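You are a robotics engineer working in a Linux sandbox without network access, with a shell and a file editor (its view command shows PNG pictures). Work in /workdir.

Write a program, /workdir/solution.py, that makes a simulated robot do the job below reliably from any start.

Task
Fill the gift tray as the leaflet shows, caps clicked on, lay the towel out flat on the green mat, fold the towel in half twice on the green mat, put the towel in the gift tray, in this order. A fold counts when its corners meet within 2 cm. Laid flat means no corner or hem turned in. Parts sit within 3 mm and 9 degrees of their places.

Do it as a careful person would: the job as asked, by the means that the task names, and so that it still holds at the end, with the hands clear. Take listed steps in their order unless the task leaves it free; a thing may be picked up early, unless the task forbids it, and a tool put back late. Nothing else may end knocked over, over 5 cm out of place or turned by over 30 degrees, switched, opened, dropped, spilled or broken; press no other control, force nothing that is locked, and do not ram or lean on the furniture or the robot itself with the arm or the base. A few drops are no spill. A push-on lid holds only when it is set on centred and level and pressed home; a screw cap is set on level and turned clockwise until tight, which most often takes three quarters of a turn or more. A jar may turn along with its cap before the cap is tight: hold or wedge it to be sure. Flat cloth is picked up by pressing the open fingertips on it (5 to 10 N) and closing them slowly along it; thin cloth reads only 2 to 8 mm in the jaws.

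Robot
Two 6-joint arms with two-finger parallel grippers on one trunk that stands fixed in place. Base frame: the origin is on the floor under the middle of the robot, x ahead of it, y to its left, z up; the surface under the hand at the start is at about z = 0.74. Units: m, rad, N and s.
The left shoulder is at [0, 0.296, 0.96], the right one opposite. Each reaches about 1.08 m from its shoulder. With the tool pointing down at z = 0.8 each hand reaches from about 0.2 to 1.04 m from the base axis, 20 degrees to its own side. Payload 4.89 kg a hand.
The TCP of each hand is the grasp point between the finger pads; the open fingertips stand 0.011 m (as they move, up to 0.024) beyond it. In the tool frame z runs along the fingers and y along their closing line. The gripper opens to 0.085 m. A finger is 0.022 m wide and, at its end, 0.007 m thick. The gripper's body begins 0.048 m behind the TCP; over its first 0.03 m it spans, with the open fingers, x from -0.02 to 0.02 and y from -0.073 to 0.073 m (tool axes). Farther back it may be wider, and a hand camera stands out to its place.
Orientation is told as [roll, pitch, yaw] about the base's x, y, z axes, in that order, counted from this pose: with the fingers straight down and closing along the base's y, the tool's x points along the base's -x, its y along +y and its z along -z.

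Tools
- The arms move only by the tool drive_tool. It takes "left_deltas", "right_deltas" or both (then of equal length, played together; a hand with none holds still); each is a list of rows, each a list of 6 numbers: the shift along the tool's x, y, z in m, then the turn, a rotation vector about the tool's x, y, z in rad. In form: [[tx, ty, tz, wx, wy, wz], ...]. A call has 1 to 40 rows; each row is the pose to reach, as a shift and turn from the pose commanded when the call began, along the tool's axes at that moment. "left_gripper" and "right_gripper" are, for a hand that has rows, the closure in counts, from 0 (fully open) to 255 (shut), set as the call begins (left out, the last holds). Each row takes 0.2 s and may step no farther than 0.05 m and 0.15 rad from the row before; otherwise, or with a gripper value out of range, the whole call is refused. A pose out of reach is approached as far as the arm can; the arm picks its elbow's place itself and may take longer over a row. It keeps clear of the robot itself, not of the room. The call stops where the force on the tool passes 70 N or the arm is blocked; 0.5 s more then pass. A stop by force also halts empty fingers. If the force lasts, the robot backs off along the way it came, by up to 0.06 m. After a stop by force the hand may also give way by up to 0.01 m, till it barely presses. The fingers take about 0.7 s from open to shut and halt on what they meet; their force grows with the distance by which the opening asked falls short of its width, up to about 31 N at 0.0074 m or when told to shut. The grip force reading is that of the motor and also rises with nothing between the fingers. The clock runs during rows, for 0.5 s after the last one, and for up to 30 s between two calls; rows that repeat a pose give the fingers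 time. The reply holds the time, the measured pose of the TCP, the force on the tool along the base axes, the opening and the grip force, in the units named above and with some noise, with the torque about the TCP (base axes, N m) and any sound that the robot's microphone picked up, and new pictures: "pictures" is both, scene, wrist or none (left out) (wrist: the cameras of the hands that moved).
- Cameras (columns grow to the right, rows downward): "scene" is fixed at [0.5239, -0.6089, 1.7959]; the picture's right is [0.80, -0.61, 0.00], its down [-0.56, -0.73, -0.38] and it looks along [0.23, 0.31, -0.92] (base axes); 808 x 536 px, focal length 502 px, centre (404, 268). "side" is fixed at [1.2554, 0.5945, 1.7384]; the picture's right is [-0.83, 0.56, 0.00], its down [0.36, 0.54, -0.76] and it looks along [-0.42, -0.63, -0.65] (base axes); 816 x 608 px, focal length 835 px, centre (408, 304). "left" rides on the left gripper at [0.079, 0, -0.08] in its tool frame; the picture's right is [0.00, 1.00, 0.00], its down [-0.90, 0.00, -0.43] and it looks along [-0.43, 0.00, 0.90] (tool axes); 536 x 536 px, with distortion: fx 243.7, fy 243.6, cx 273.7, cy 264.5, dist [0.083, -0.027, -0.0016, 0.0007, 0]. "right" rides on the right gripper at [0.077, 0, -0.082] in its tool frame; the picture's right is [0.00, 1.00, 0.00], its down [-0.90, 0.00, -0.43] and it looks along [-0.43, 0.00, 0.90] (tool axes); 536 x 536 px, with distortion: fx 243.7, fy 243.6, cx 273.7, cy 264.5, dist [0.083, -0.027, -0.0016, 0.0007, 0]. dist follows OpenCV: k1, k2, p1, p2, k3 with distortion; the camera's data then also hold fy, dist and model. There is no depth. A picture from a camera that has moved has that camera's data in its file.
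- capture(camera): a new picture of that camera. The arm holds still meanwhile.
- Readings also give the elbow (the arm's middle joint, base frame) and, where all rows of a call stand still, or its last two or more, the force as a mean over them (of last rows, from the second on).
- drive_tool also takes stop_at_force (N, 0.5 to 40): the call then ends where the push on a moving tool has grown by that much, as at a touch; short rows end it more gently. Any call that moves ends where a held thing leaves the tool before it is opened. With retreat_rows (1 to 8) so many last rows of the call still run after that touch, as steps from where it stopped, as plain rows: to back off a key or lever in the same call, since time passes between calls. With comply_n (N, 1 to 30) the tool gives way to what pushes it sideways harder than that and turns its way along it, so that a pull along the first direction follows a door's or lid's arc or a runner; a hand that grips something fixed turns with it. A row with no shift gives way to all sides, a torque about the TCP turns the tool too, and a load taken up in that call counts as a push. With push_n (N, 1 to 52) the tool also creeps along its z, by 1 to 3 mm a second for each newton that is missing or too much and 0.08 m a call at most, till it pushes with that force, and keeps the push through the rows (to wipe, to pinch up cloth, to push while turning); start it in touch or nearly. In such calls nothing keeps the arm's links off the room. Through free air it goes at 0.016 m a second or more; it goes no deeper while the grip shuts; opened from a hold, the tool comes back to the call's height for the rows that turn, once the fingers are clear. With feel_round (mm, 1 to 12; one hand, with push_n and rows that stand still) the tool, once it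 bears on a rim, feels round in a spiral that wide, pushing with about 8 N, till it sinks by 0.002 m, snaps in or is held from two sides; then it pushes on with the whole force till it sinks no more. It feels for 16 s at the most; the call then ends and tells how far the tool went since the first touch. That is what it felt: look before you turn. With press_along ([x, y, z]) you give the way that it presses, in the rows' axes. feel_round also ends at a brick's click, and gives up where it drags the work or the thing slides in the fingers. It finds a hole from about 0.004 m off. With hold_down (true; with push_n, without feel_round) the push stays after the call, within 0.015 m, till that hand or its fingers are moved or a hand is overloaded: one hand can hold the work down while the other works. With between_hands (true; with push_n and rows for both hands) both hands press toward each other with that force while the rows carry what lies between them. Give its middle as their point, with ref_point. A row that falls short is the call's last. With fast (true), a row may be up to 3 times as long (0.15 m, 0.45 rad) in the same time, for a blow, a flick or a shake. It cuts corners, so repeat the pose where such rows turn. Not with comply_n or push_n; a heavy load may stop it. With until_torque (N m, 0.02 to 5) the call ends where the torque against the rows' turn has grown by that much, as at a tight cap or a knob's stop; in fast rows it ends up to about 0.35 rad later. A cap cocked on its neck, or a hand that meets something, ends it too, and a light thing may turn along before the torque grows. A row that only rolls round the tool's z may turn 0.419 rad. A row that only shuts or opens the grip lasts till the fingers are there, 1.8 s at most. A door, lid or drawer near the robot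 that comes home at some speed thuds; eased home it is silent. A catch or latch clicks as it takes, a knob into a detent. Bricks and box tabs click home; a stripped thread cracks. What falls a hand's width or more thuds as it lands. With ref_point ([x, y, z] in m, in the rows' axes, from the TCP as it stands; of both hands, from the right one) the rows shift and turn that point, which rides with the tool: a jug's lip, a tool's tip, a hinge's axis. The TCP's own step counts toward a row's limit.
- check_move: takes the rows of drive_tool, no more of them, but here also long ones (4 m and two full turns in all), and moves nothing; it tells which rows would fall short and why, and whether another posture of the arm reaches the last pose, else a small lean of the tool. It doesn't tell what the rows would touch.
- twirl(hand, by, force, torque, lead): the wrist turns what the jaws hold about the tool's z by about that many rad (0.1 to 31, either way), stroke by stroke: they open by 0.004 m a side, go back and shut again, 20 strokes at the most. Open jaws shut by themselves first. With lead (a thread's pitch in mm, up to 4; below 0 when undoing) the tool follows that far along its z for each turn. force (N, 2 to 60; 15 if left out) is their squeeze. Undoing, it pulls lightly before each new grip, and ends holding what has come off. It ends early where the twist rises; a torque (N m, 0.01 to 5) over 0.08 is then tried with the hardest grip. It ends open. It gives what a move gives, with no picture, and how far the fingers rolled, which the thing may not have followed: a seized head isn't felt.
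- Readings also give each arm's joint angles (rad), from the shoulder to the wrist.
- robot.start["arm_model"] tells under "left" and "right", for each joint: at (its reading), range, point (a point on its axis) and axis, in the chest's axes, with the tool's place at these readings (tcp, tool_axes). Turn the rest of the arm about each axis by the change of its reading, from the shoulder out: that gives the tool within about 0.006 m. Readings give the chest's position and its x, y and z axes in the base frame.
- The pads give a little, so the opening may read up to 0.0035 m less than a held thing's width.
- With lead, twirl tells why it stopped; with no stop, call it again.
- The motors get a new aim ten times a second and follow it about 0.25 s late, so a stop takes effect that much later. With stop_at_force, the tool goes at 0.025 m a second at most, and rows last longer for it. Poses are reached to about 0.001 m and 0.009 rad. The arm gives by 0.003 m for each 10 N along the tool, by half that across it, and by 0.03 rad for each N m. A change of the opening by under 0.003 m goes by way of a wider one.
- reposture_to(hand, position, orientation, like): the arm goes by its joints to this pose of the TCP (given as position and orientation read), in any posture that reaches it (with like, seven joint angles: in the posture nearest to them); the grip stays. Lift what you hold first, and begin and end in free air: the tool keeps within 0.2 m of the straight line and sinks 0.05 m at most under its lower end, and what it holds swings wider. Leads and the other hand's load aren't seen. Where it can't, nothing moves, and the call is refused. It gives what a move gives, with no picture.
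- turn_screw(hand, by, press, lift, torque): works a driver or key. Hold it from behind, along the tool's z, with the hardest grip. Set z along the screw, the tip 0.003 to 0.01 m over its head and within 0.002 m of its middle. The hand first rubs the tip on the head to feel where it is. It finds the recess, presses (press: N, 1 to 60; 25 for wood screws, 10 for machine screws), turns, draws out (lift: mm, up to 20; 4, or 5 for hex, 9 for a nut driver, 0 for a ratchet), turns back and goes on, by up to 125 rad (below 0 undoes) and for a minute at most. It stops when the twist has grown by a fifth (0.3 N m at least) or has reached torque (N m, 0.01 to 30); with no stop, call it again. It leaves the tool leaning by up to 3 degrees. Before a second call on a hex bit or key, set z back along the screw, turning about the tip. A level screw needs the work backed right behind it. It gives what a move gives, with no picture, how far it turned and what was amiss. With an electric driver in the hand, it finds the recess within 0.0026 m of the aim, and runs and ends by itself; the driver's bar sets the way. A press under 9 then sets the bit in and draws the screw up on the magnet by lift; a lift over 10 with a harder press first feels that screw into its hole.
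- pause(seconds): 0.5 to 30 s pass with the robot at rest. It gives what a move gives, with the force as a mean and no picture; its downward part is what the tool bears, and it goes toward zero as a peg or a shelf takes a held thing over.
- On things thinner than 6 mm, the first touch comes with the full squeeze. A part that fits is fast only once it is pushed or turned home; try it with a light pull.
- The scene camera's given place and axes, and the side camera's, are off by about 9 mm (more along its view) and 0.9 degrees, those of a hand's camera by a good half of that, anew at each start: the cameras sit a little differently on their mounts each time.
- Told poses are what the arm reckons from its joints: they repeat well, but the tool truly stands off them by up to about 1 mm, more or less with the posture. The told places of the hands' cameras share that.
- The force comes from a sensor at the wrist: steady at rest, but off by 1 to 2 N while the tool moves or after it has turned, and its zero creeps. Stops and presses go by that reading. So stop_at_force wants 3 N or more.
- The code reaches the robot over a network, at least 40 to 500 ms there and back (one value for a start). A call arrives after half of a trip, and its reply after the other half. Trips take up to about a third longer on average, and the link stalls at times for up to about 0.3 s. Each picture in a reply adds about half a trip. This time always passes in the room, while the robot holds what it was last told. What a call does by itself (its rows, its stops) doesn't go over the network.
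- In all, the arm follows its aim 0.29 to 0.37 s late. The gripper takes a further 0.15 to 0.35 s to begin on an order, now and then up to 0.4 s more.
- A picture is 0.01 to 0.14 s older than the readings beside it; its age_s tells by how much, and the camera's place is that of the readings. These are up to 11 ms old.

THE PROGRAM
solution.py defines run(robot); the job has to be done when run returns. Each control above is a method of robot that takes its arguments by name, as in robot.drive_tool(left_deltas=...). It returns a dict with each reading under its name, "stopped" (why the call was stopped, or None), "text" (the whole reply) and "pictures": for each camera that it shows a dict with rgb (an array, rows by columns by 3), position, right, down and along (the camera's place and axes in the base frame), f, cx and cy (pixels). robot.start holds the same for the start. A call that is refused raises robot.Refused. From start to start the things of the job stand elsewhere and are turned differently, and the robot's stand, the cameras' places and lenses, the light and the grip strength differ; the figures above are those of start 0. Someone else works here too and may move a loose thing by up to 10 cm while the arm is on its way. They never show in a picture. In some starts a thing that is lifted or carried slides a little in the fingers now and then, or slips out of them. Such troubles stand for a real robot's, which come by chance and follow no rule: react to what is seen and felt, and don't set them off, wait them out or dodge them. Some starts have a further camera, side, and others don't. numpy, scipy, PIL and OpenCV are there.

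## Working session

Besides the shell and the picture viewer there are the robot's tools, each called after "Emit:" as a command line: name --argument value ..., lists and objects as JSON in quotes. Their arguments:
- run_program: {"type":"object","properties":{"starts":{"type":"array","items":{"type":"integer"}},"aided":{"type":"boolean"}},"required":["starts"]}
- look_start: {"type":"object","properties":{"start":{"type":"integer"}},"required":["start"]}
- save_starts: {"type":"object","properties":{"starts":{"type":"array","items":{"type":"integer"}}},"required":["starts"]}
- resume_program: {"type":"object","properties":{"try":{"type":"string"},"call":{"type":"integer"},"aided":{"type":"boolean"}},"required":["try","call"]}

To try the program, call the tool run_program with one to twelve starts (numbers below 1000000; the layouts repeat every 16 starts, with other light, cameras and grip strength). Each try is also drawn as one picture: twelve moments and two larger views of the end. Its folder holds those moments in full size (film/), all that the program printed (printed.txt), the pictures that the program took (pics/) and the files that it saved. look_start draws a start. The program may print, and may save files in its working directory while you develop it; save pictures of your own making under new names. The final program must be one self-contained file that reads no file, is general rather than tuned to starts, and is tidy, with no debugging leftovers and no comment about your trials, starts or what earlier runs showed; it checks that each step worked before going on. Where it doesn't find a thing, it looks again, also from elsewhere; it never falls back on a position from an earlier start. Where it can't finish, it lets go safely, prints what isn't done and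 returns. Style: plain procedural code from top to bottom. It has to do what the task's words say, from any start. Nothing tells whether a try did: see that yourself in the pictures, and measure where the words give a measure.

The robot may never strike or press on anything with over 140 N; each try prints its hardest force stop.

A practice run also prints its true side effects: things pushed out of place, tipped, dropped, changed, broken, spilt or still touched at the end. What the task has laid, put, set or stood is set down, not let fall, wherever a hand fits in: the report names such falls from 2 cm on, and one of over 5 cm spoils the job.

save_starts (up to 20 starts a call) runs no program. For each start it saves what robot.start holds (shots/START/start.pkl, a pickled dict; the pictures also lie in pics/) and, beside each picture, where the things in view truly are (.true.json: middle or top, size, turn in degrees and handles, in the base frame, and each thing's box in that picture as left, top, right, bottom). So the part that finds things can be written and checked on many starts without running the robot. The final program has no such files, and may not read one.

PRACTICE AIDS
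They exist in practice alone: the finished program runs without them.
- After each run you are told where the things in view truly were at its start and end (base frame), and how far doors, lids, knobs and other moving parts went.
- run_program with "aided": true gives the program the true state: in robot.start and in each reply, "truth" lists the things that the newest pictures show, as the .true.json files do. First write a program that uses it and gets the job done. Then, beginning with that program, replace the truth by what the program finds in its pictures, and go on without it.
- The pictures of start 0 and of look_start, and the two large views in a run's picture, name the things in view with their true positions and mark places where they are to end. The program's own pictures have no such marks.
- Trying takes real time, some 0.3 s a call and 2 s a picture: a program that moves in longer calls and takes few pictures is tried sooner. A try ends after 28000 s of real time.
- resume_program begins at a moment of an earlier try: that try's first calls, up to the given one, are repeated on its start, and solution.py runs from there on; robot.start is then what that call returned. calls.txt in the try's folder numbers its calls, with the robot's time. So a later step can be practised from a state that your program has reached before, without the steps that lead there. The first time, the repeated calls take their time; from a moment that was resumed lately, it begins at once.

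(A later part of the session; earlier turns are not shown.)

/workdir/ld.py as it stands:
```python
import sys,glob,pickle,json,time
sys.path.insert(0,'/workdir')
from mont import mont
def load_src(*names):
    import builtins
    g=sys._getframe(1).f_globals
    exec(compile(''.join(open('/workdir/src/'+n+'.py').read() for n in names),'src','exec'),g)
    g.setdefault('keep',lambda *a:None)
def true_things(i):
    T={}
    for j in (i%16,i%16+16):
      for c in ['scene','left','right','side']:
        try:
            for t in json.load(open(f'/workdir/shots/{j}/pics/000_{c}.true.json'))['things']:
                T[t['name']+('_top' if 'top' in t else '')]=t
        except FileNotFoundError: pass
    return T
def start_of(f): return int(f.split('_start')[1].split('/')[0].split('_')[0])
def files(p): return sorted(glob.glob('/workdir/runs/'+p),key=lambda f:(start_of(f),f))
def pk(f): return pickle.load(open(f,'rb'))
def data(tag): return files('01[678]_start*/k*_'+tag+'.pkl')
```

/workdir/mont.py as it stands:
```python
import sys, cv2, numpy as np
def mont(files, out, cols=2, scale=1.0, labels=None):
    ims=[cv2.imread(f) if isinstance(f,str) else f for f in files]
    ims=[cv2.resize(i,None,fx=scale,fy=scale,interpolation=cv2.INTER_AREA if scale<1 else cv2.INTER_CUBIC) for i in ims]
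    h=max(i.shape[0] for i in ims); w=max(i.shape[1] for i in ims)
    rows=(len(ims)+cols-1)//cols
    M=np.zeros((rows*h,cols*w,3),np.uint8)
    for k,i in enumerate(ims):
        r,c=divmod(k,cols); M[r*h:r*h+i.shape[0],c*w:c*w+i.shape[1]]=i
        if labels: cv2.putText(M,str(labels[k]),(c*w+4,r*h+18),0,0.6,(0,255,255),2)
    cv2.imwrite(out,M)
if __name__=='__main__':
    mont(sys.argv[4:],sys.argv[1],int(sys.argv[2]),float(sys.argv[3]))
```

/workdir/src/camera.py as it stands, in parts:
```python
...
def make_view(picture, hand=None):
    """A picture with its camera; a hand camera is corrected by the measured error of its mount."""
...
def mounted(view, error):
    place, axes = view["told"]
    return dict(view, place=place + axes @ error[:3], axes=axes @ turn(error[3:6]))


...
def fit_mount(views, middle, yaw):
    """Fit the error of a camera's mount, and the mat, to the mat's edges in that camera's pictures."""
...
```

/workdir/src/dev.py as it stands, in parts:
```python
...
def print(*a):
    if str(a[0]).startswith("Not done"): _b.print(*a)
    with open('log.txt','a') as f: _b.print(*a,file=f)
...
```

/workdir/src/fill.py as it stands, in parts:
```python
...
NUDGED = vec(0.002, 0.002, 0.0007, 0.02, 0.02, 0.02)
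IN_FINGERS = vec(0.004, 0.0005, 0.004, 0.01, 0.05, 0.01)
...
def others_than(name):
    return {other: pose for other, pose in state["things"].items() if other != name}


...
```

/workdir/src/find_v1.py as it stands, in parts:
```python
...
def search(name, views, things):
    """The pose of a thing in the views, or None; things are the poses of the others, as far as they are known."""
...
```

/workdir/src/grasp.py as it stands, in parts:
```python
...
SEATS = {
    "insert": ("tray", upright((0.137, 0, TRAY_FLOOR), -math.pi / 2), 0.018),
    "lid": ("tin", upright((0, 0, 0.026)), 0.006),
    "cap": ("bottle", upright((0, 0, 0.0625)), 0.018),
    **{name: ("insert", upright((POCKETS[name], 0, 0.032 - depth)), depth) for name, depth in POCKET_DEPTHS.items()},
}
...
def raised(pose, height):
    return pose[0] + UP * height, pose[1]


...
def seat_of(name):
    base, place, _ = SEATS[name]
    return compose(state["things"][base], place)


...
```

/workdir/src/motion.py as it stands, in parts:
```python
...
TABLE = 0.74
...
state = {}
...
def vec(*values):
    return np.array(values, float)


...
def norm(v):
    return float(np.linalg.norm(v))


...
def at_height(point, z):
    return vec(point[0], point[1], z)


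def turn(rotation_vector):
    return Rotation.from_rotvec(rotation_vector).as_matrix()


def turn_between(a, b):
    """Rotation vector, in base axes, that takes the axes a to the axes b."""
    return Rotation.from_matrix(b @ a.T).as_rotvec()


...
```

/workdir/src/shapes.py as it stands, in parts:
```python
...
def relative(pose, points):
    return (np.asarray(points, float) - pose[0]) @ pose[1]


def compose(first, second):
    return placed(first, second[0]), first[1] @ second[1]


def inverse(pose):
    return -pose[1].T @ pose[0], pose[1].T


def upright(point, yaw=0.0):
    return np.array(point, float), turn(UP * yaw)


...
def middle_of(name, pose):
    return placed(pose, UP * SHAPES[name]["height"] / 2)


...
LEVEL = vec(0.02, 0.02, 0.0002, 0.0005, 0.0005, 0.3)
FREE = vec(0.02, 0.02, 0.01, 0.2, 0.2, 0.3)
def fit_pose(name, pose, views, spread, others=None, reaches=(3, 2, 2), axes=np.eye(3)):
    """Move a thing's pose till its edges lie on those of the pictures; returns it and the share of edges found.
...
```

View /workdir/v/a.png

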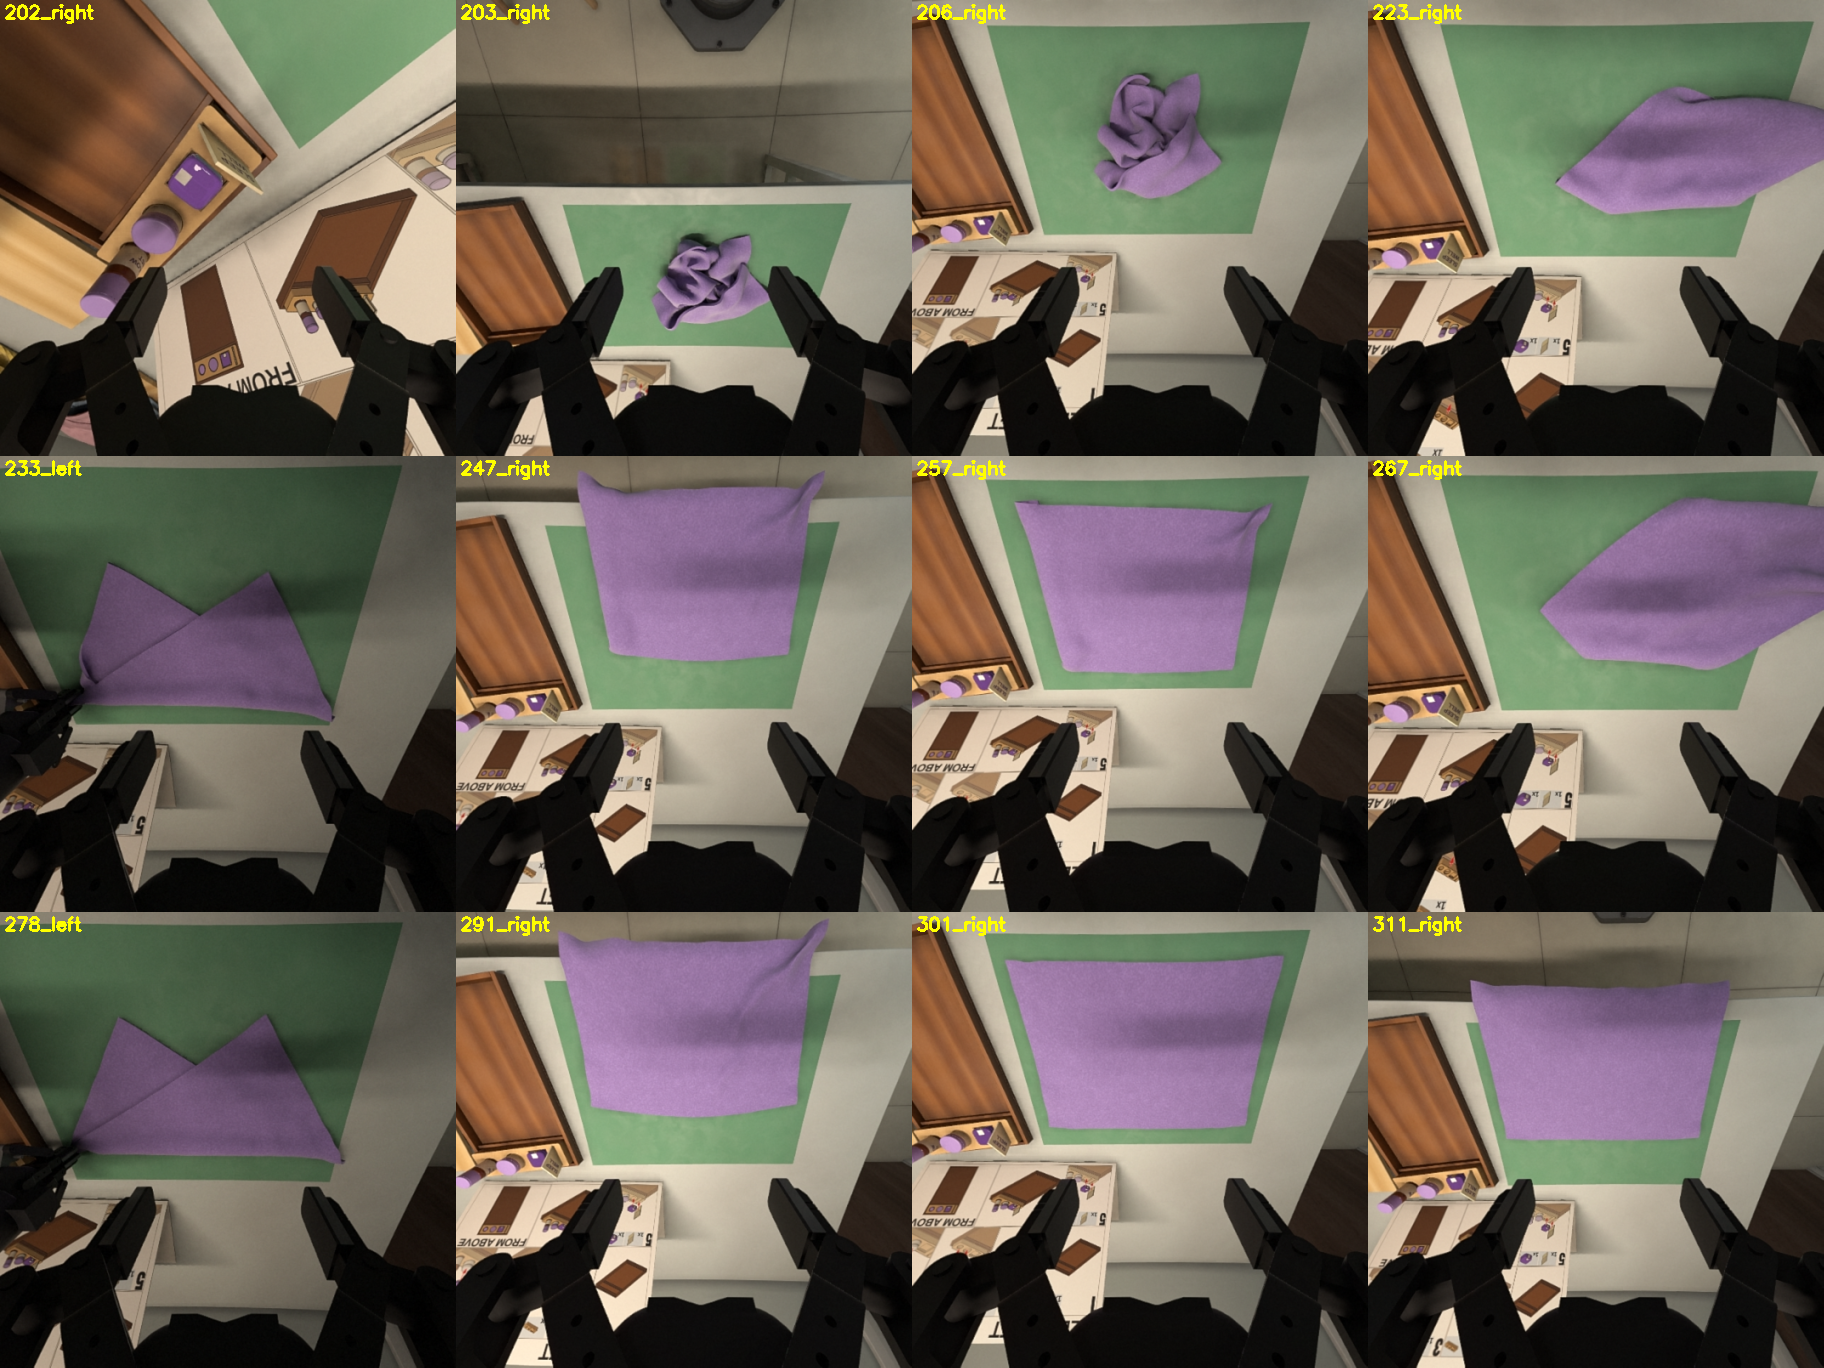

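```bash
cd /workdir && python - <<'EOF'
from mont import mont
d='runs/056_start51/pics/'
n=['168_right','173_right','175_right','176_right','177_right','178_right','179_right','180_right','181_right','183_right','185_right','186_right','187_right','193_right','201_right','202_right']
mont([d+k+'.png' for k in n],'v/a.png',4,0.85,n)
EOF
cat runs/056_start51/pics/202_right.json; sed -n 140,175p runs/056_start51/calls.txt | tr '\n' ';'
```

```text
{"position": [0.8853, -0.3429, 0.9404], "right": [0.6331, 0.774, -0.0118], "down": [0.6666, -0.5374, 0.5167], "along": [0.3936, -0.335, -0.8561], "f": 243.7, "cx": 273.7, "cy": 264.5, "fy": 243.6, "dist": [0.083, -0.027, -0.0016, 0.0007, 0], "model": "radial", "age_s": 0.035}140 459.9 s drive_tool;141 464.7 s drive_tool;142 467.4 s drive_tool;143 473.6 s drive_tool;144 475.9 s drive_tool;145 478.2 s drive_tool;146 487.4 s drive_tool;147 489.1 s drive_tool;148 490.4 s drive_tool;149 492.1 s drive_tool;150 494.4 s drive_tool;151 511.3 s drive_tool;152 513.0 s drive_tool;153 514.3 s drive_tool;154 515.6 s drive_tool;155 517.9 s drive_tool;156 534.8 s drive_tool;157 537.3 s drive_tool;158 538.6 s drive_tool;159 540.7 s drive_tool;160 544.3 s drive_tool;161 548.3 s drive_tool;162 551.5 s drive_tool;163 555.1 s drive_tool;164 557.4 s drive_tool;165 561.2 s drive_tool;166 565.2 s drive_tool;167 567.0 s drive_tool;168 570.6 s drive_tool;169 571.5 s drive_tool;170 574.5 s drive_tool;171 576.0 s drive_tool;172 578.9 s drive_tool;173 580.8 s drive_tool;174 584.9 s drive_tool;175 585.8 s drive_tool;
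```

View /workdir/v/a.png

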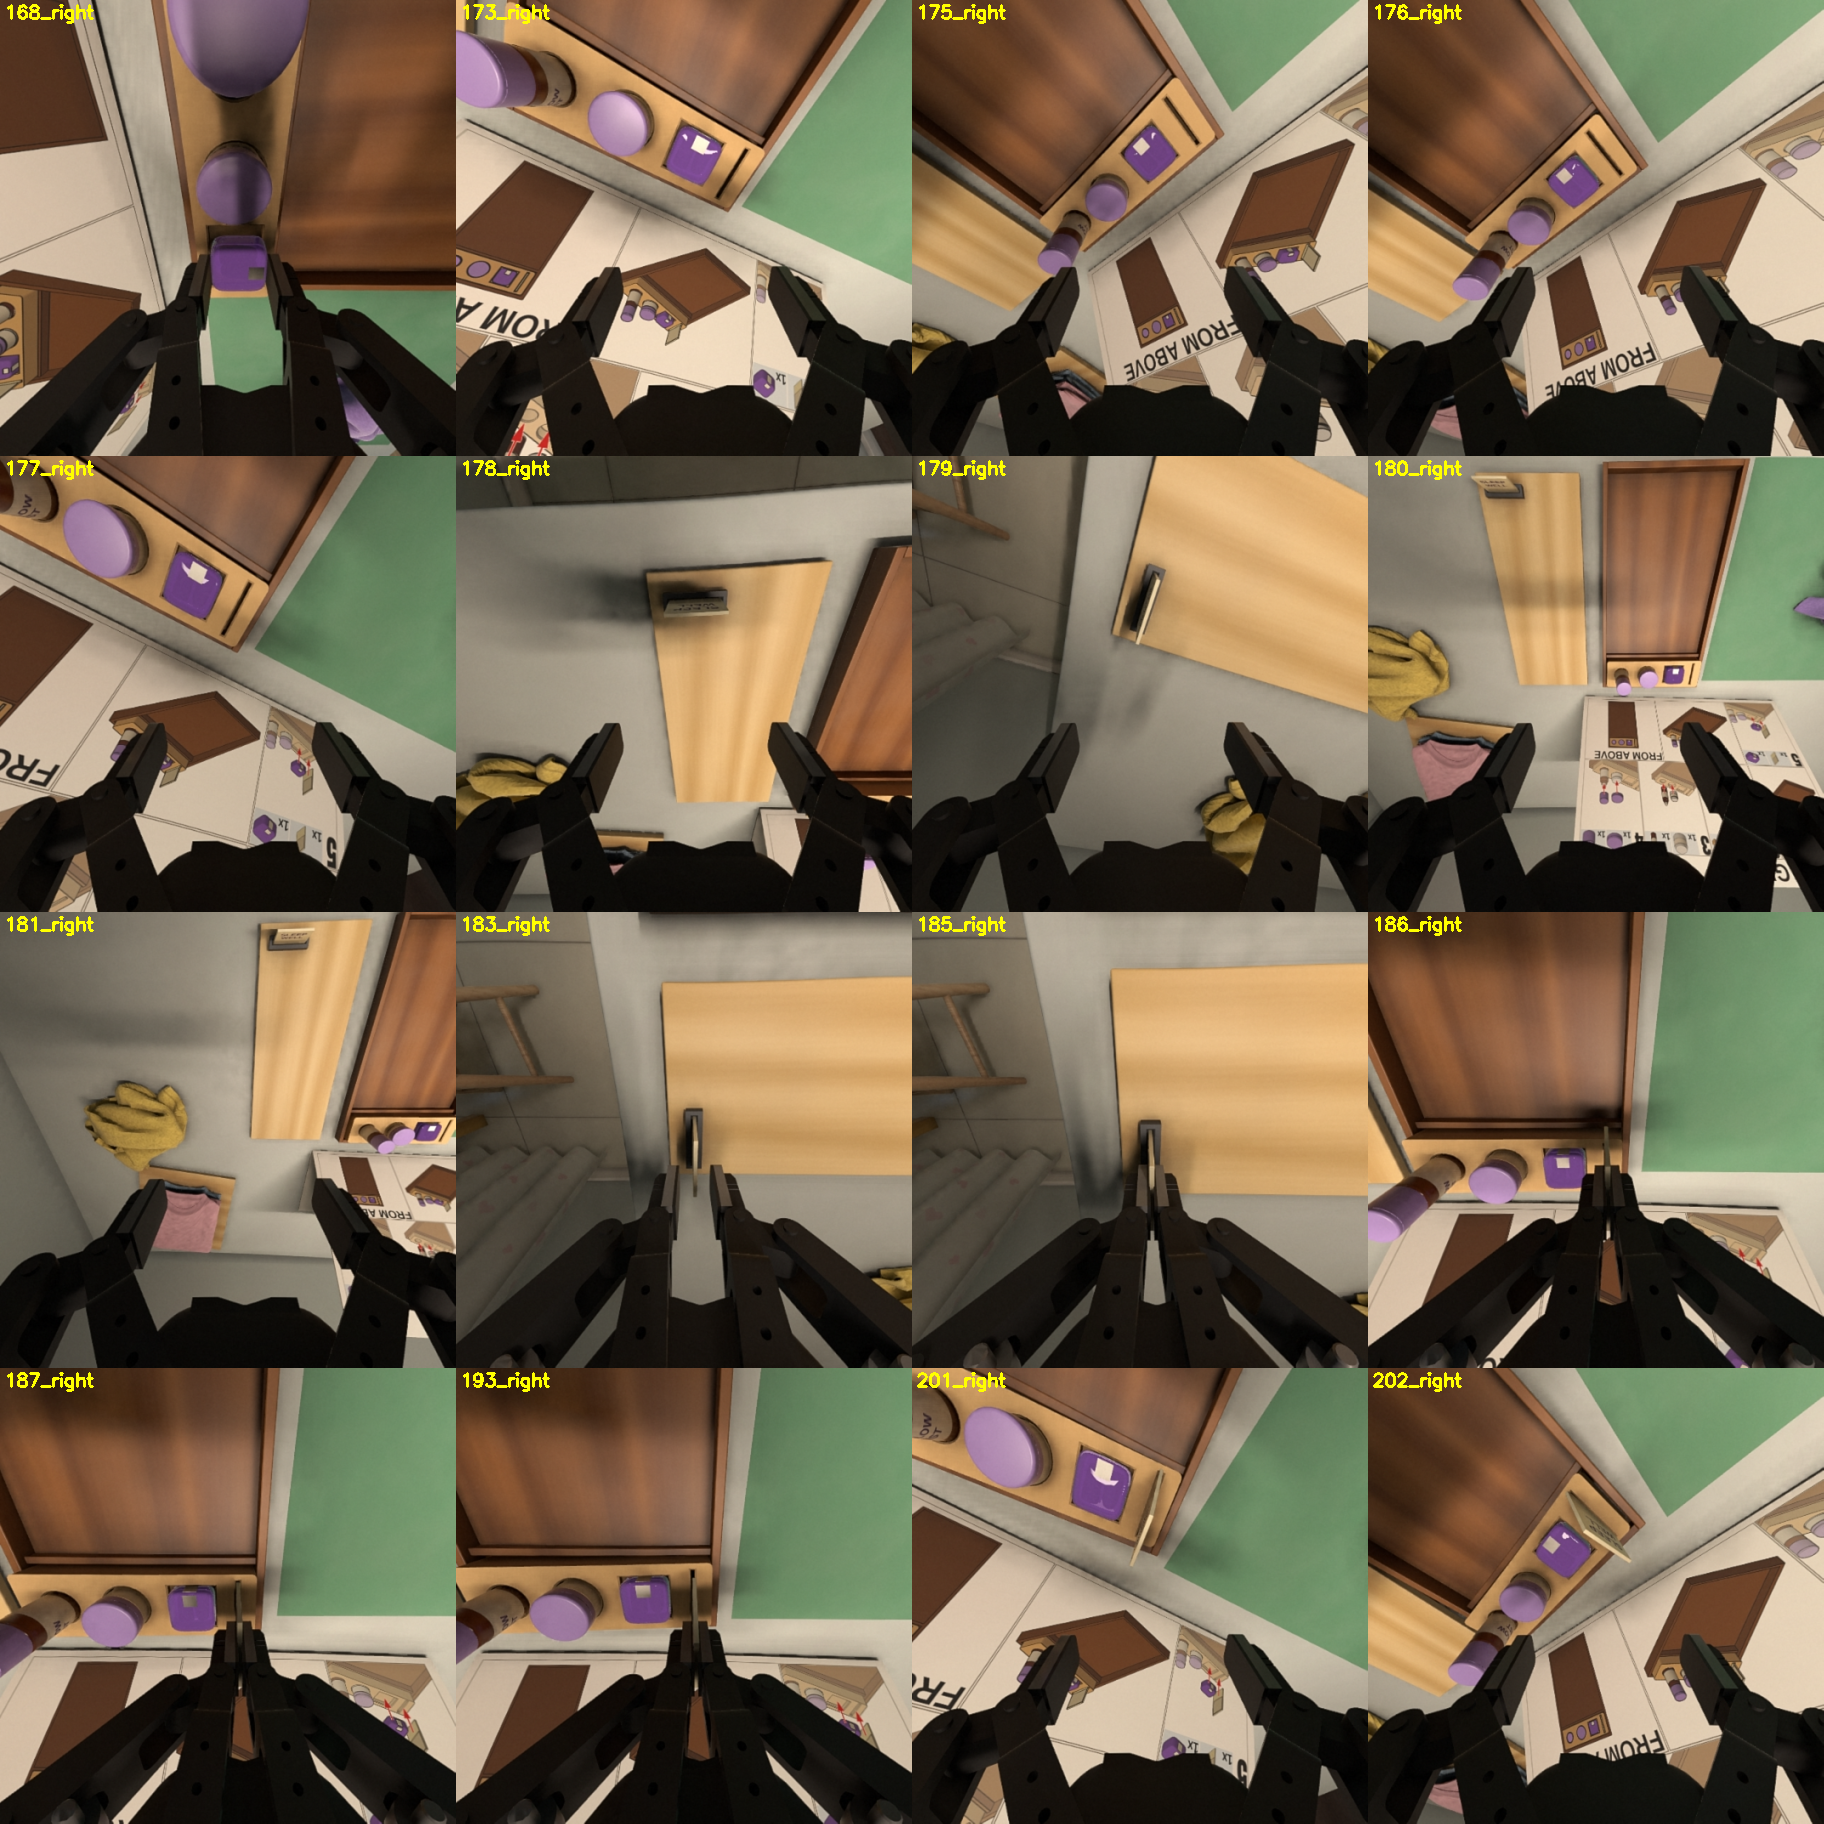

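```bash
cd /workdir && cat > off.py <<'EOF'
from ld import *
load_src('motion','camera','shapes','find','grasp','fill')
dev_compare=lambda *a:None
all_truth=lambda:{}
slim=lambda v:v
CAM=np.array([[0,1,0],[-0.9,0,-0.43],[-0.43,0,0.9]],float).T; CAM/=np.linalg.norm(CAM,axis=0)
def load(f,op=0.085):
    j=json.load(open(f[:-4]+'.json')); j['rgb']=cv2.imread(f)[...,::-1].copy()
    v=make_view(j); v['hand']='right'; R=v['told'][1]@CAM.T
    v['tool']=(v['told'][0]-R@vec(0.077,0,-0.082),R); v['opening']=op
    return mounted(v,state['mount'].get('right',np.zeros(6)))
def setup(run,mat):
    state['mount']={}
    fs=sorted(glob.glob(f'runs/{run}/pics/*_right.png'))
    fs=[f for f in fs if not f.split('/')[-1].startswith('000')]
    x,miss,count=fit_mount([load(f) for f in fs[:8]],vec(*mat,0.74),0.0)
    state['mount']['right']=x[:6]; state['mat']=at_height(x[6:9],TABLE),x[9]
    return fs
EOF
cat > t43.py <<'EOF'
from off import *
import vis
fs=setup('056_start51',(0.775,-0.09)); print(state['mount'])
P=lambda n,op=0.085: load('runs/056_start51/pics/%d_right.png'%n,op)
views=[P(201),P(202)]
ins=fit_pose('insert',upright((0.911,-0.446,0.746),math.radians(-82)),views,LEVEL,{},(8,4,2,2)); print(ins[0][0],ins[1])
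state['things']={'insert':ins[0]}
state['things']['tray']=compose(ins[0],inverse(SEATS['insert'][1]))
for n in ('tin','bottle','lid','cap','case'): state['things'][n]=seat_of(n)
seat=seat_of('card'); oth=others_than('card')
def rep(tag,fit):
    p,s=fit; print(tag,round(s,2),(relative(seat,middle_of('card',p))*1000-vec(0,0,26)).round(1),np.degrees(seat[1].T@turn_between(seat[1],p[1])).round(1))
rep('sunk',fit_pose('card',seat,views,NUDGED,oth,(4,3,2,2)))
for sh in (0.5,1.0): rep('free',fit_pose('card',raised(seat,0.018*sh),views,FREE,oth,(5,3,2,2)))
for a in (-0.3,-0.15,0.15,0.3):
  for r in ((5,3,2,2),(10,5,3,2,2)):
    st=compose(raised(seat,0.006),(np.zeros(3),turn([a,0,0])))
    rep('tilt %s %s'%(a,r),fit_pose('card',st,views,FREE,oth,r))
EOF
python t43.py; for r in 050 051 055; do for d in runs/${r}_start*; do awk '/===== card/{f=1} /===== case|===== towel/{f=0} f&&/^\[down/{printf "%s ",$2} f&&/slid/{printf "S%s%s%s%s ",$2,$3,$4,$5} END{print ""}' $d/log.txt 2>/dev/null | cut -c1-200 | sed "s/^/${d#runs/} /"; done; done
```

```text
{'right': array([-0.00262253, -0.00135007, -0.0053536 ,  0.000613  , -0.00598177,
        0.0064321 ])}
[ 0.91076088 -0.44455326  0.74590115] 0.4759871202379157
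sunk 0.4 [-0.1 -1.4  0.6] [ 0.2  0.2 -0.1]
free 0.42 [-1.5 -1.4  5.9] [0.3 4.4 0.4]
free 0.38 [-1.6 -0.4  9.6] [-3.4  5.3 -0.4]
tilt -0.3 (5, 3, 2, 2) 0.71 [0.7 6.1 5. ] [-24.6  -0.1   1.1]
tilt -0.3 (10, 5, 3, 2, 2) 0.71 [0.7 6.1 5. ] [-24.6  -0.1   1.2]
tilt -0.15 (5, 3, 2, 2) 0.49 [0.4 4.8 6.3] [-16.6   0.3   1.9]
tilt -0.15 (10, 5, 3, 2, 2) 0.52 [0.1 9.3 1.1] [-10.    3.8   5.8]
tilt 0.15 (5, 3, 2, 2) 0.37 [-2.4 -1.7  2.6] [16.4  7.   3.8]
tilt 0.15 (10, 5, 3, 2, 2) 0.39 [-1.5  1.3  4.6] [14.8  5.   3.4]
tilt 0.3 (5, 3, 2, 2) 0.32 [-0.4 -1.3  3.8] [31.   3.3  2.7]
tilt 0.3 (10, 5, 3, 2, 2) 0.3 [ 1.8 -2.2  5.4] [29.2 -1.1  1.9]
050_start0 
050_start1 
050_start10 
050_start12 
050_start13 
050_start3 
050_start4 
050_start6 
050_start7 
050_start8 
051_start32 S[0.20.21.1]turned 0.0166] 0.0002] 
051_start33 S[-1.80.25.3]turned 0.0102] -0.0068] 
051_start34 S[-1.3-0.-0.4]turned 0.0199] 0.0025] 
051_start35 S[2.1-0.9-3.5] 0.0205] 0.0203] 0.0031] 
051_start36 S[4.4-0.7-5.5] 0.0229] 0.0225] 0.0224] S[2.7-0.3-2.8] 0.0204] 0.0204] 0.0025] 
051_start37 S[-1.90.60.8]turned 0.0211] 0.0210] 0.0032] 
051_start38 S[1.3-0.-1.2] 0.0010] 
051_start39 S[-3.40.14.9]turned 0.0139] 0.0137] -0.0038] 
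051_start40 S[0.2-0.50.3] 0.0180] 0.0178] 0.0005] 
051_start41 
051_start42 S[1.0.72.2]turned -0.0038] 
051_start47 S[1.10.2-3.5] 0.0206] 0.0204] 0.0033] 
055_start0 
055_start2 
055_start3 S[1.5-0.1-0.8] 0.0186] 0.0185] 0.0006] 
055_start37 S[-2.0.71.6]turned 0.0155] 0.0100] -0.0017] 
055_start41 S[0.3-0.70.6] 0.0010] 
055_start43 S[-1.50.43.2]turned 0.0148] 0.0147] -0.0027] 
055_start44 S[-2.31.14.2]turned 0.0131] 0.0130] -0.0050] 
055_start45 S[0.7-0.42.2] 0.0152] 0.0051] -0.0026] 
055_start46 S[-3.41.4.] 0.0124] 0.0122] -0.0048] 
055_start7 
055_start8 
```

```bash
cd /workdir && python - <<'EOF'
import glob,re,numpy as np
def err(l): return np.array([float(x) for x in re.search(r'err \[(.*?)\]',l).group(1).split()])
for f in sorted(glob.glob('runs/05[1-5]_start*/log.txt')+glob.glob('runs/04[0-9]_start*/log.txt')):
    L=open(f).read().split('\n'); first=None;plan=''
    for i,l in enumerate(L):
        if l.startswith('   plan'): plan=l
        if l.startswith('[carried]') and i+2<len(L) and 'expected' in L[i+1] and 'err' in L[i+1]:
            e=err(L[i+1]); n=L[i+1].split()[1]
            if np.linalg.norm(e)>3.5 or n=='card' and '051' in f or n=='card' and '055' in f:
                print(f[5:16],n,e,re.search(r' y (\S+) t (\S+)',L[i+1]).group(0),'| seen',err(L[i+2]),plan[plan.find('leave'):], [x.split()[1] for x in L[i+3:i+9] if x.startswith('[down')][:3])
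EOF
```

```text
051_start32 card [-0.7  0.3  0.6]  y -90.0 t 1 | seen [ 2.8  0.9 -4.3] leave [ 0.02  0.   -1.  ] ['0.0166]', '0.0002]']
051_start33 card [-0.4  0.6 -1. ]  y -90.0 t 2 | seen [ 4.2  0.5 -8. ] leave [ 0.03  0.   -1.  ] ['0.0102]', '-0.0068]']
051_start34 card [0.4 0.1 0.4]  y -90.0 t 1 | seen [ 6.2  0.1 -7.6] leave [ 0.02  0.01 -1.  ] ['0.0199]', '0.0025]']
051_start34 case [ 0.   3.  -2.2]  y -90.0 t 3 | seen [-0.1  0.8  0.4] leave [ 0.02  0.4  -0.92] ['0.0090]', '0.0088]', '0.0031]']
051_start35 card [ 0.5 -0.2 -1.7]  y -90.0 t 1 | seen [ 2.8 -0.3 -5.1] leave [ 0.02  0.   -1.  ] ['0.0205]', '0.0203]', '0.0031]']
051_start36 card [ 0.3  0.1 -1.2]  y -90.0 t 0 | seen [ 1.9 -0.3 -2.4] leave [ 0.1   0.01 -1.  ] ['0.0229]', '0.0225]', '0.0224]']
051_start37 card [-0.3  1.1  0.7]  y -90.0 t 0 | seen [ 0.6  1.8 -3.5] leave [ 0.1   0.01 -0.99] ['0.0211]', '0.0210]', '0.0032]']
051_start38 card [ 0.8 -0.9 -0.5]  y -90.0 t 1 | seen [ 1.9 -0.4 -2.9] leave [ 0.02  0.   -1.  ] ['0.0010]']
051_start39 card [0.8 0.1 0.8]  y -91.0 t 2 | seen [ 5.   0.3 -5.5] leave [ 0.03  0.01 -1.  ] ['0.0139]', '0.0137]', '-0.0038]']
051_start40 card [ 0.6 -0.4 -1. ]  y -90.0 t 2 | seen [ 4.3 -0.3 -6.9] leave [ 0.02  0.01 -1.  ] ['0.0180]', '0.0178]', '0.0005]']
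051_start40 case [-0.  -0.   4.2]  y -90.0 t 5 | seen [ 0.3 -0.3 -0.4] leave [ 0.02 -0.29 -0.96] ['-0.0001]']
051_start42 card [ 1.2 -0.1 -3.4]  y -89.0 t 1 | seen [ 3.1  0.3 -8.2] leave [ 0.1   0.01 -0.99] ['-0.0038]']
051_start47 card [-1.3 -0.1 -0.5]  y -90.0 t 1 | seen [0.4 0.7 0.2] leave [ 0.02  0.   -1.  ] ['0.0206]', '0.0204]', '0.0033]']
052_start0/ insert [-0.3 -0.2  4.7]  y -90.0 t 1 | seen [-0.1 -1.2 -1.8] leave [ 0.  0. -1.] ['-0.0008]']
052_start5/ card [ 9.7  0.6 11.6]  y -90.0 t 0 | seen [ 3.6  0.1 11.1] leave [ 0.1  0.  -1. ] []
055_start3/ card [-0.1 -0.5  0.1]  y -90.0 t 0 | seen [-0.7 -0.2  3.5] leave [ 0.  0. -1.] ['0.0186]', '0.0185]', '0.0006]']
055_start37 insert [-0.4 16.6 -1.4]  y 90.0 t 0 | seen [-0.2 19.2 -1.4] leave [ 0.  0. -1.] ['0.0059]', '0.0058]', '0.0049]']
055_start37 insert [ 0.3  0.2 -5.3]  y -90.0 t 1 | seen [ 0.4  0.  -2.6] leave [ 0.  -0.1 -1. ] ['-0.0030]']
055_start37 bottle [-0.4  1.3  9.3]  y -9.0 t 1 | seen [-8.4  0.7 11.7] leave [ 0.1  0.  -1. ] ['0.0119]', '0.0117]', '0.0117]']
055_start37 card [-3.5  0.6 -0.1]  y -91.0 t 0 | seen [ 0.6  1.2 -3. ] leave [ 0.1 -0.  -1. ] ['0.0155]', '0.0100]', '-0.0017]']
055_start41 card [0.5 1.1 0.3]  y -91.0 t 0 | seen [ 2.4  0.6 -3.4] leave [ 0.  0. -1.] ['0.0010]']
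055_start43 card [-0.4 -0.1 -0.1]  y -90.0 t 1 | seen [ 1.1  0.1 -3.7] leave [ 0.1  0.  -1. ] ['0.0148]', '0.0147]', '-0.0027]']
055_start44 card [ 0.9  0.1 -0.5]  y -90.0 t 0 | seen [ 2.7  0.8 -5.5] leave [ 0.  0. -1.] ['0.0131]', '0.0130]', '-0.0050]']
055_start45 insert [-0.6  0.1  5.5]  y -90.0 t 0 | seen [-0.6 -1.  -2.6] leave [-0.   -0.2  -0.98] ['-0.0021]']
055_start45 card [-1.   0.4  0.6]  y -91.0 t 0 | seen [ 2.1 -0.1 -6. ] leave [ 0.  0. -1.] ['0.0152]', '0.0051]', '-0.0026]']
055_start46 card [-1.9 -0.5 -2.2]  y -90.0 t 0 | seen [ 1.9 -0.  -4.7] leave [ 0.1  0.  -1. ] ['0.0124]', '0.0122]', '-0.0048]']
055_start8/ lid [-0.2 -0.4 -4.6]  y -158.0 t 158 | seen [-1.5  0.7  1.4] leave [ 0.21 -0.21 -0.96] ['0.0093]', '0.0033]', '0.0033]']
```

```bash
cd /workdir && cat > t44.py <<'EOF'
from ld import *
load_src('motion','camera','shapes','find','grasp','fill')
LONG={'insert':'cork insert','bottle':'mist bottle','tin':'balm tin','case':'gift case','card':'gift card','cap':'mist cap','lid':'balm lid'}
def variant(name,view,exp,k):
    point,axes=exp; T=view['tool'][1]
    if k==0: xs,zs,sp,pen=(-0.003,0,0.003),(-0.003,0,0.003),IN_FINGERS,0
    elif k==1: xs,zs,sp,pen=((0,) if name=='card' else (-0.003,0,0.003)),np.arange(-0.003,0.013,0.003),(vec(0.0003,0.0005,0.004,0.01,0.02,0.01) if name=='card' else IN_FINGERS),5
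    else: xs,zs,sp,pen=(0,),np.arange(-0.003,0.013,0.003),vec(0.0003 if name=='card' else 0.001,0.0005,0.004,0.01,0.02,0.01),5
    fits=[fit_pose(name,(point+T@vec(x,0,z),axes),[view],sp,others_than(name),(5,3,2,2),T) for x in xs for z in zs]
    return max(fits,key=lambda f:f[1]-pen*norm(f[0][0]-point))
res={}
runs=sys.argv[1]
prev=None
for f in files(runs+'_start*/k*_hand_*.pkl'):
    name=f.split('_')[-1][:-4]; view,T,things,exp=pk(f); state['things']=things
    t=T.get(LONG[name]); num=int(f.split('/k')[1][:3])
    if t is None: continue
    Tl=view['tool'][1]
    e=[Tl.T@(middle_of(name,variant(name,view,exp,k)[0])-t['centre'])*1000 for k in range(3)]
    e0=Tl.T@(middle_of(name,exp)-t['centre'])*1000
    if prev and prev[0]==name and prev[1]==num-1 and prev[4]==f.split('/k')[0] and prev[5]:
        res.setdefault(name,[]).append([e0-prev[3]]+[a-b for a,b in zip(e,prev[2])])
        r=res[name][-1]
        if max(abs(x[0]) for x in r)>2.5 or max(abs(x[2]) for x in r)>4: print(f[14:],*[x[[0,2]].round(1) for x in r])
        prev=(name,num,prev[2],prev[3],prev[4],False)
    else: prev=(name,num,e,e0,f.split('/k')[0],True)
for n,r in res.items():
    r=np.array(r); print(n,len(r),'rms x',np.sqrt((r[:,:,0]**2).mean(0)).round(1),'rms z',np.sqrt((r[:,:,2]**2).mean(0)).round(1))
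EOF
(timeout 400 python t44.py 051 > o0.txt 2>&1 &) ; timeout 400 python t44.py 055 > o1.txt 2>&1; sleep 15; cat o0.txt o1.txt
```

```text
051_start33/k012_hand_bottle.pkl [0.5 0.5] [ 2.6 -1.9] [ 2.6 -1.9] [ 2.  -1.2]
051_start33/k024_hand_card.pkl [ 0.3 -0.1] [-1.5  5.2] [0.4 9.8] [0.4 9.8]
051_start35/k012_hand_bottle.pkl [0.4 0. ] [ 5.6 -3.5] [ 2.5 -2. ] [ 1.3 -0.7]
051_start35/k024_hand_card.pkl [0.6 0.9] [ 2.6 -2.6] [ 0.6 -1.7] [ 0.6 -1.7]
051_start36/k024_hand_card.pkl [0. 0.] [ 4.4 -5.5] [-0.  -9.7] [-0.  -9.7]
051_start37/k022_hand_lid.pkl [0.5 0.2] [ 4.5 -3.1] [ 1.4 -0.2] [ 1.8 -0.6]
051_start39/k012_hand_bottle.pkl [ 0.6 -0.7] [ 3.3 -3.3] [ 3.3 -3.3] [ 2.  -1.7]
051_start39/k014_hand_bottle.pkl [0.7 0.2] [ 1.2 -0. ] [ 4.3 -1.7] [0.9 0.1]
051_start39/k030_hand_card.pkl [-0.2 -0.8] [-3.6  4.1] [-0.3 -0.9] [-0.3 -0.9]
051_start40/k031_hand_case.pkl [-1.7 -4. ] [-1.5  1.6] [-2.7  3.2] [-2.8  3.2]
051_start42/k024_hand_bottle.pkl [-0.5  0.4] [ 3.2 -1.2] [ 0.4 -0.3] [-0.1  0.4]
051_start47/k024_hand_card.pkl [-0.5 -0.6] [ 0.6 -4.1] [-0.5 -3.5] [-0.5 -3.5]
insert 12 rms x [0.6 0.9 0.9 1. ] rms z [0.4 0.6 0.6 0.6]
tin 12 rms x [0.5 0.9 0.9 0.8] rms z [0.3 0.4 0.5 0.4]
bottle 14 rms x [0.4 2.4 2.1 1.4] rms z [0.5 2.  1.9 1.2]
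lid 12 rms x [0.5 1.5 0.9 0.7] rms z [0.4 1.5 1.1 0.6]
cap 12 rms x [0.6 1.3 1.2 0.9] rms z [0.7 1.6 1.6 1.2]
card 11 rms x [0.5 2.2 0.5 0.5] rms z [0.5 3.1 4.4 4.4]
case 10 rms x [0.7 1.2 1.3 1.1] rms z [1.3 1.2 1.3 1.2]
055_start8/k024_hand_bottle.pkl [ 0.3 -0.5] [-3.   0.6] [-3.   0.6] [-1.7 -1.4]
055_start8/k031_hand_lid.pkl [-0.6  0.6] [ 3.4 -8.1] [-0.5  0.6] [ 1.1 -0.5]
055_start8/k033_hand_lid.pkl [-0.6 -0.6] [-3.1  0.6] [-3.1  0.6] [-1.6 -0.4]
055_start8/k036_hand_lid.pkl [-0.7  0.2] [-2.2  1.2] [-1.7  0.6] [-4.2 -1.1]
055_start8/k046_hand_lid.pkl [-0.5  0.3] [ 7.5 -6.4] [  6.  -18.3] [-0.4 -2.9]
055_start37/k023_hand_insert.pkl [-1.7 -0.5] [-2.7 -0.2] [-2.7 -0.3] [-2.6 -0.3]
055_start37/k032_hand_insert.pkl [-1.4 -0.5] [-2.7 -0.6] [-2.7 -0.6] [-2.7 -0.6]
055_start37/k040_hand_bottle.pkl [ -1.9 -10.6] [  5.9 -14. ] [-0.9 -0.1] [-1.4  0.5]
055_start37/k042_hand_bottle.pkl [0.1 0.1] [-2.1  7.3] [-0.5  0. ] [-0.2  0. ]
055_start37/k054_hand_card.pkl [-0.3  0.5] [-2.3  2.1] [-0.3  6. ] [-0.3  6. ]
055_start41/k023_hand_cap.pkl [0.2 1.2] [-2.3  6. ] [-2.3  5.9] [-1.1  2. ]
055_start43/k040_hand_bottle.pkl [0.1 0.1] [ 2.8 -1.1] [-0.1 -0.4] [-0.1 -0.4]
055_start45/k007_hand_insert.pkl [-2.4 -8. ] [-1.3 -0.3] [-1.3 -0.3] [-1.3 -0.3]
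055_start45/k019_hand_lid.pkl [ 0.2 -0. ] [ 0.7 -0.4] [ 3.6 -3. ] [ 0.8 -0.5]
055_start46/k029_hand_card.pkl [0.2 0.5] [-3.2  4.5] [0.2 5.2] [0.2 5.2]
insert 17 rms x [0.9 1.2 1.2 1.1] rms z [2.  0.4 0.4 0.4]
tin 9 rms x [0.5 0.7 0.9 0.8] rms z [0.4 0.7 0.5 0.6]
bottle 10 rms x [0.9 2.6 1.4 1.3] rms z [3.4 5.1 0.7 0.9]
lid 15 rms x [0.5 2.4 2.1 1.3] rms z [0.4 2.9 4.9 1.1]
cap 8 rms x [0.3 1.1 1.2 0.7] rms z [0.5 2.4 2.4 1.3]
card 7 rms x [0.5 1.9 0.5 0.5] rms z [0.5 2.9 3.1 3.1]
case 6 rms x [0.9 1.4 1.4 1.3] rms z [0.3 1.5 1.5 1.3]
```

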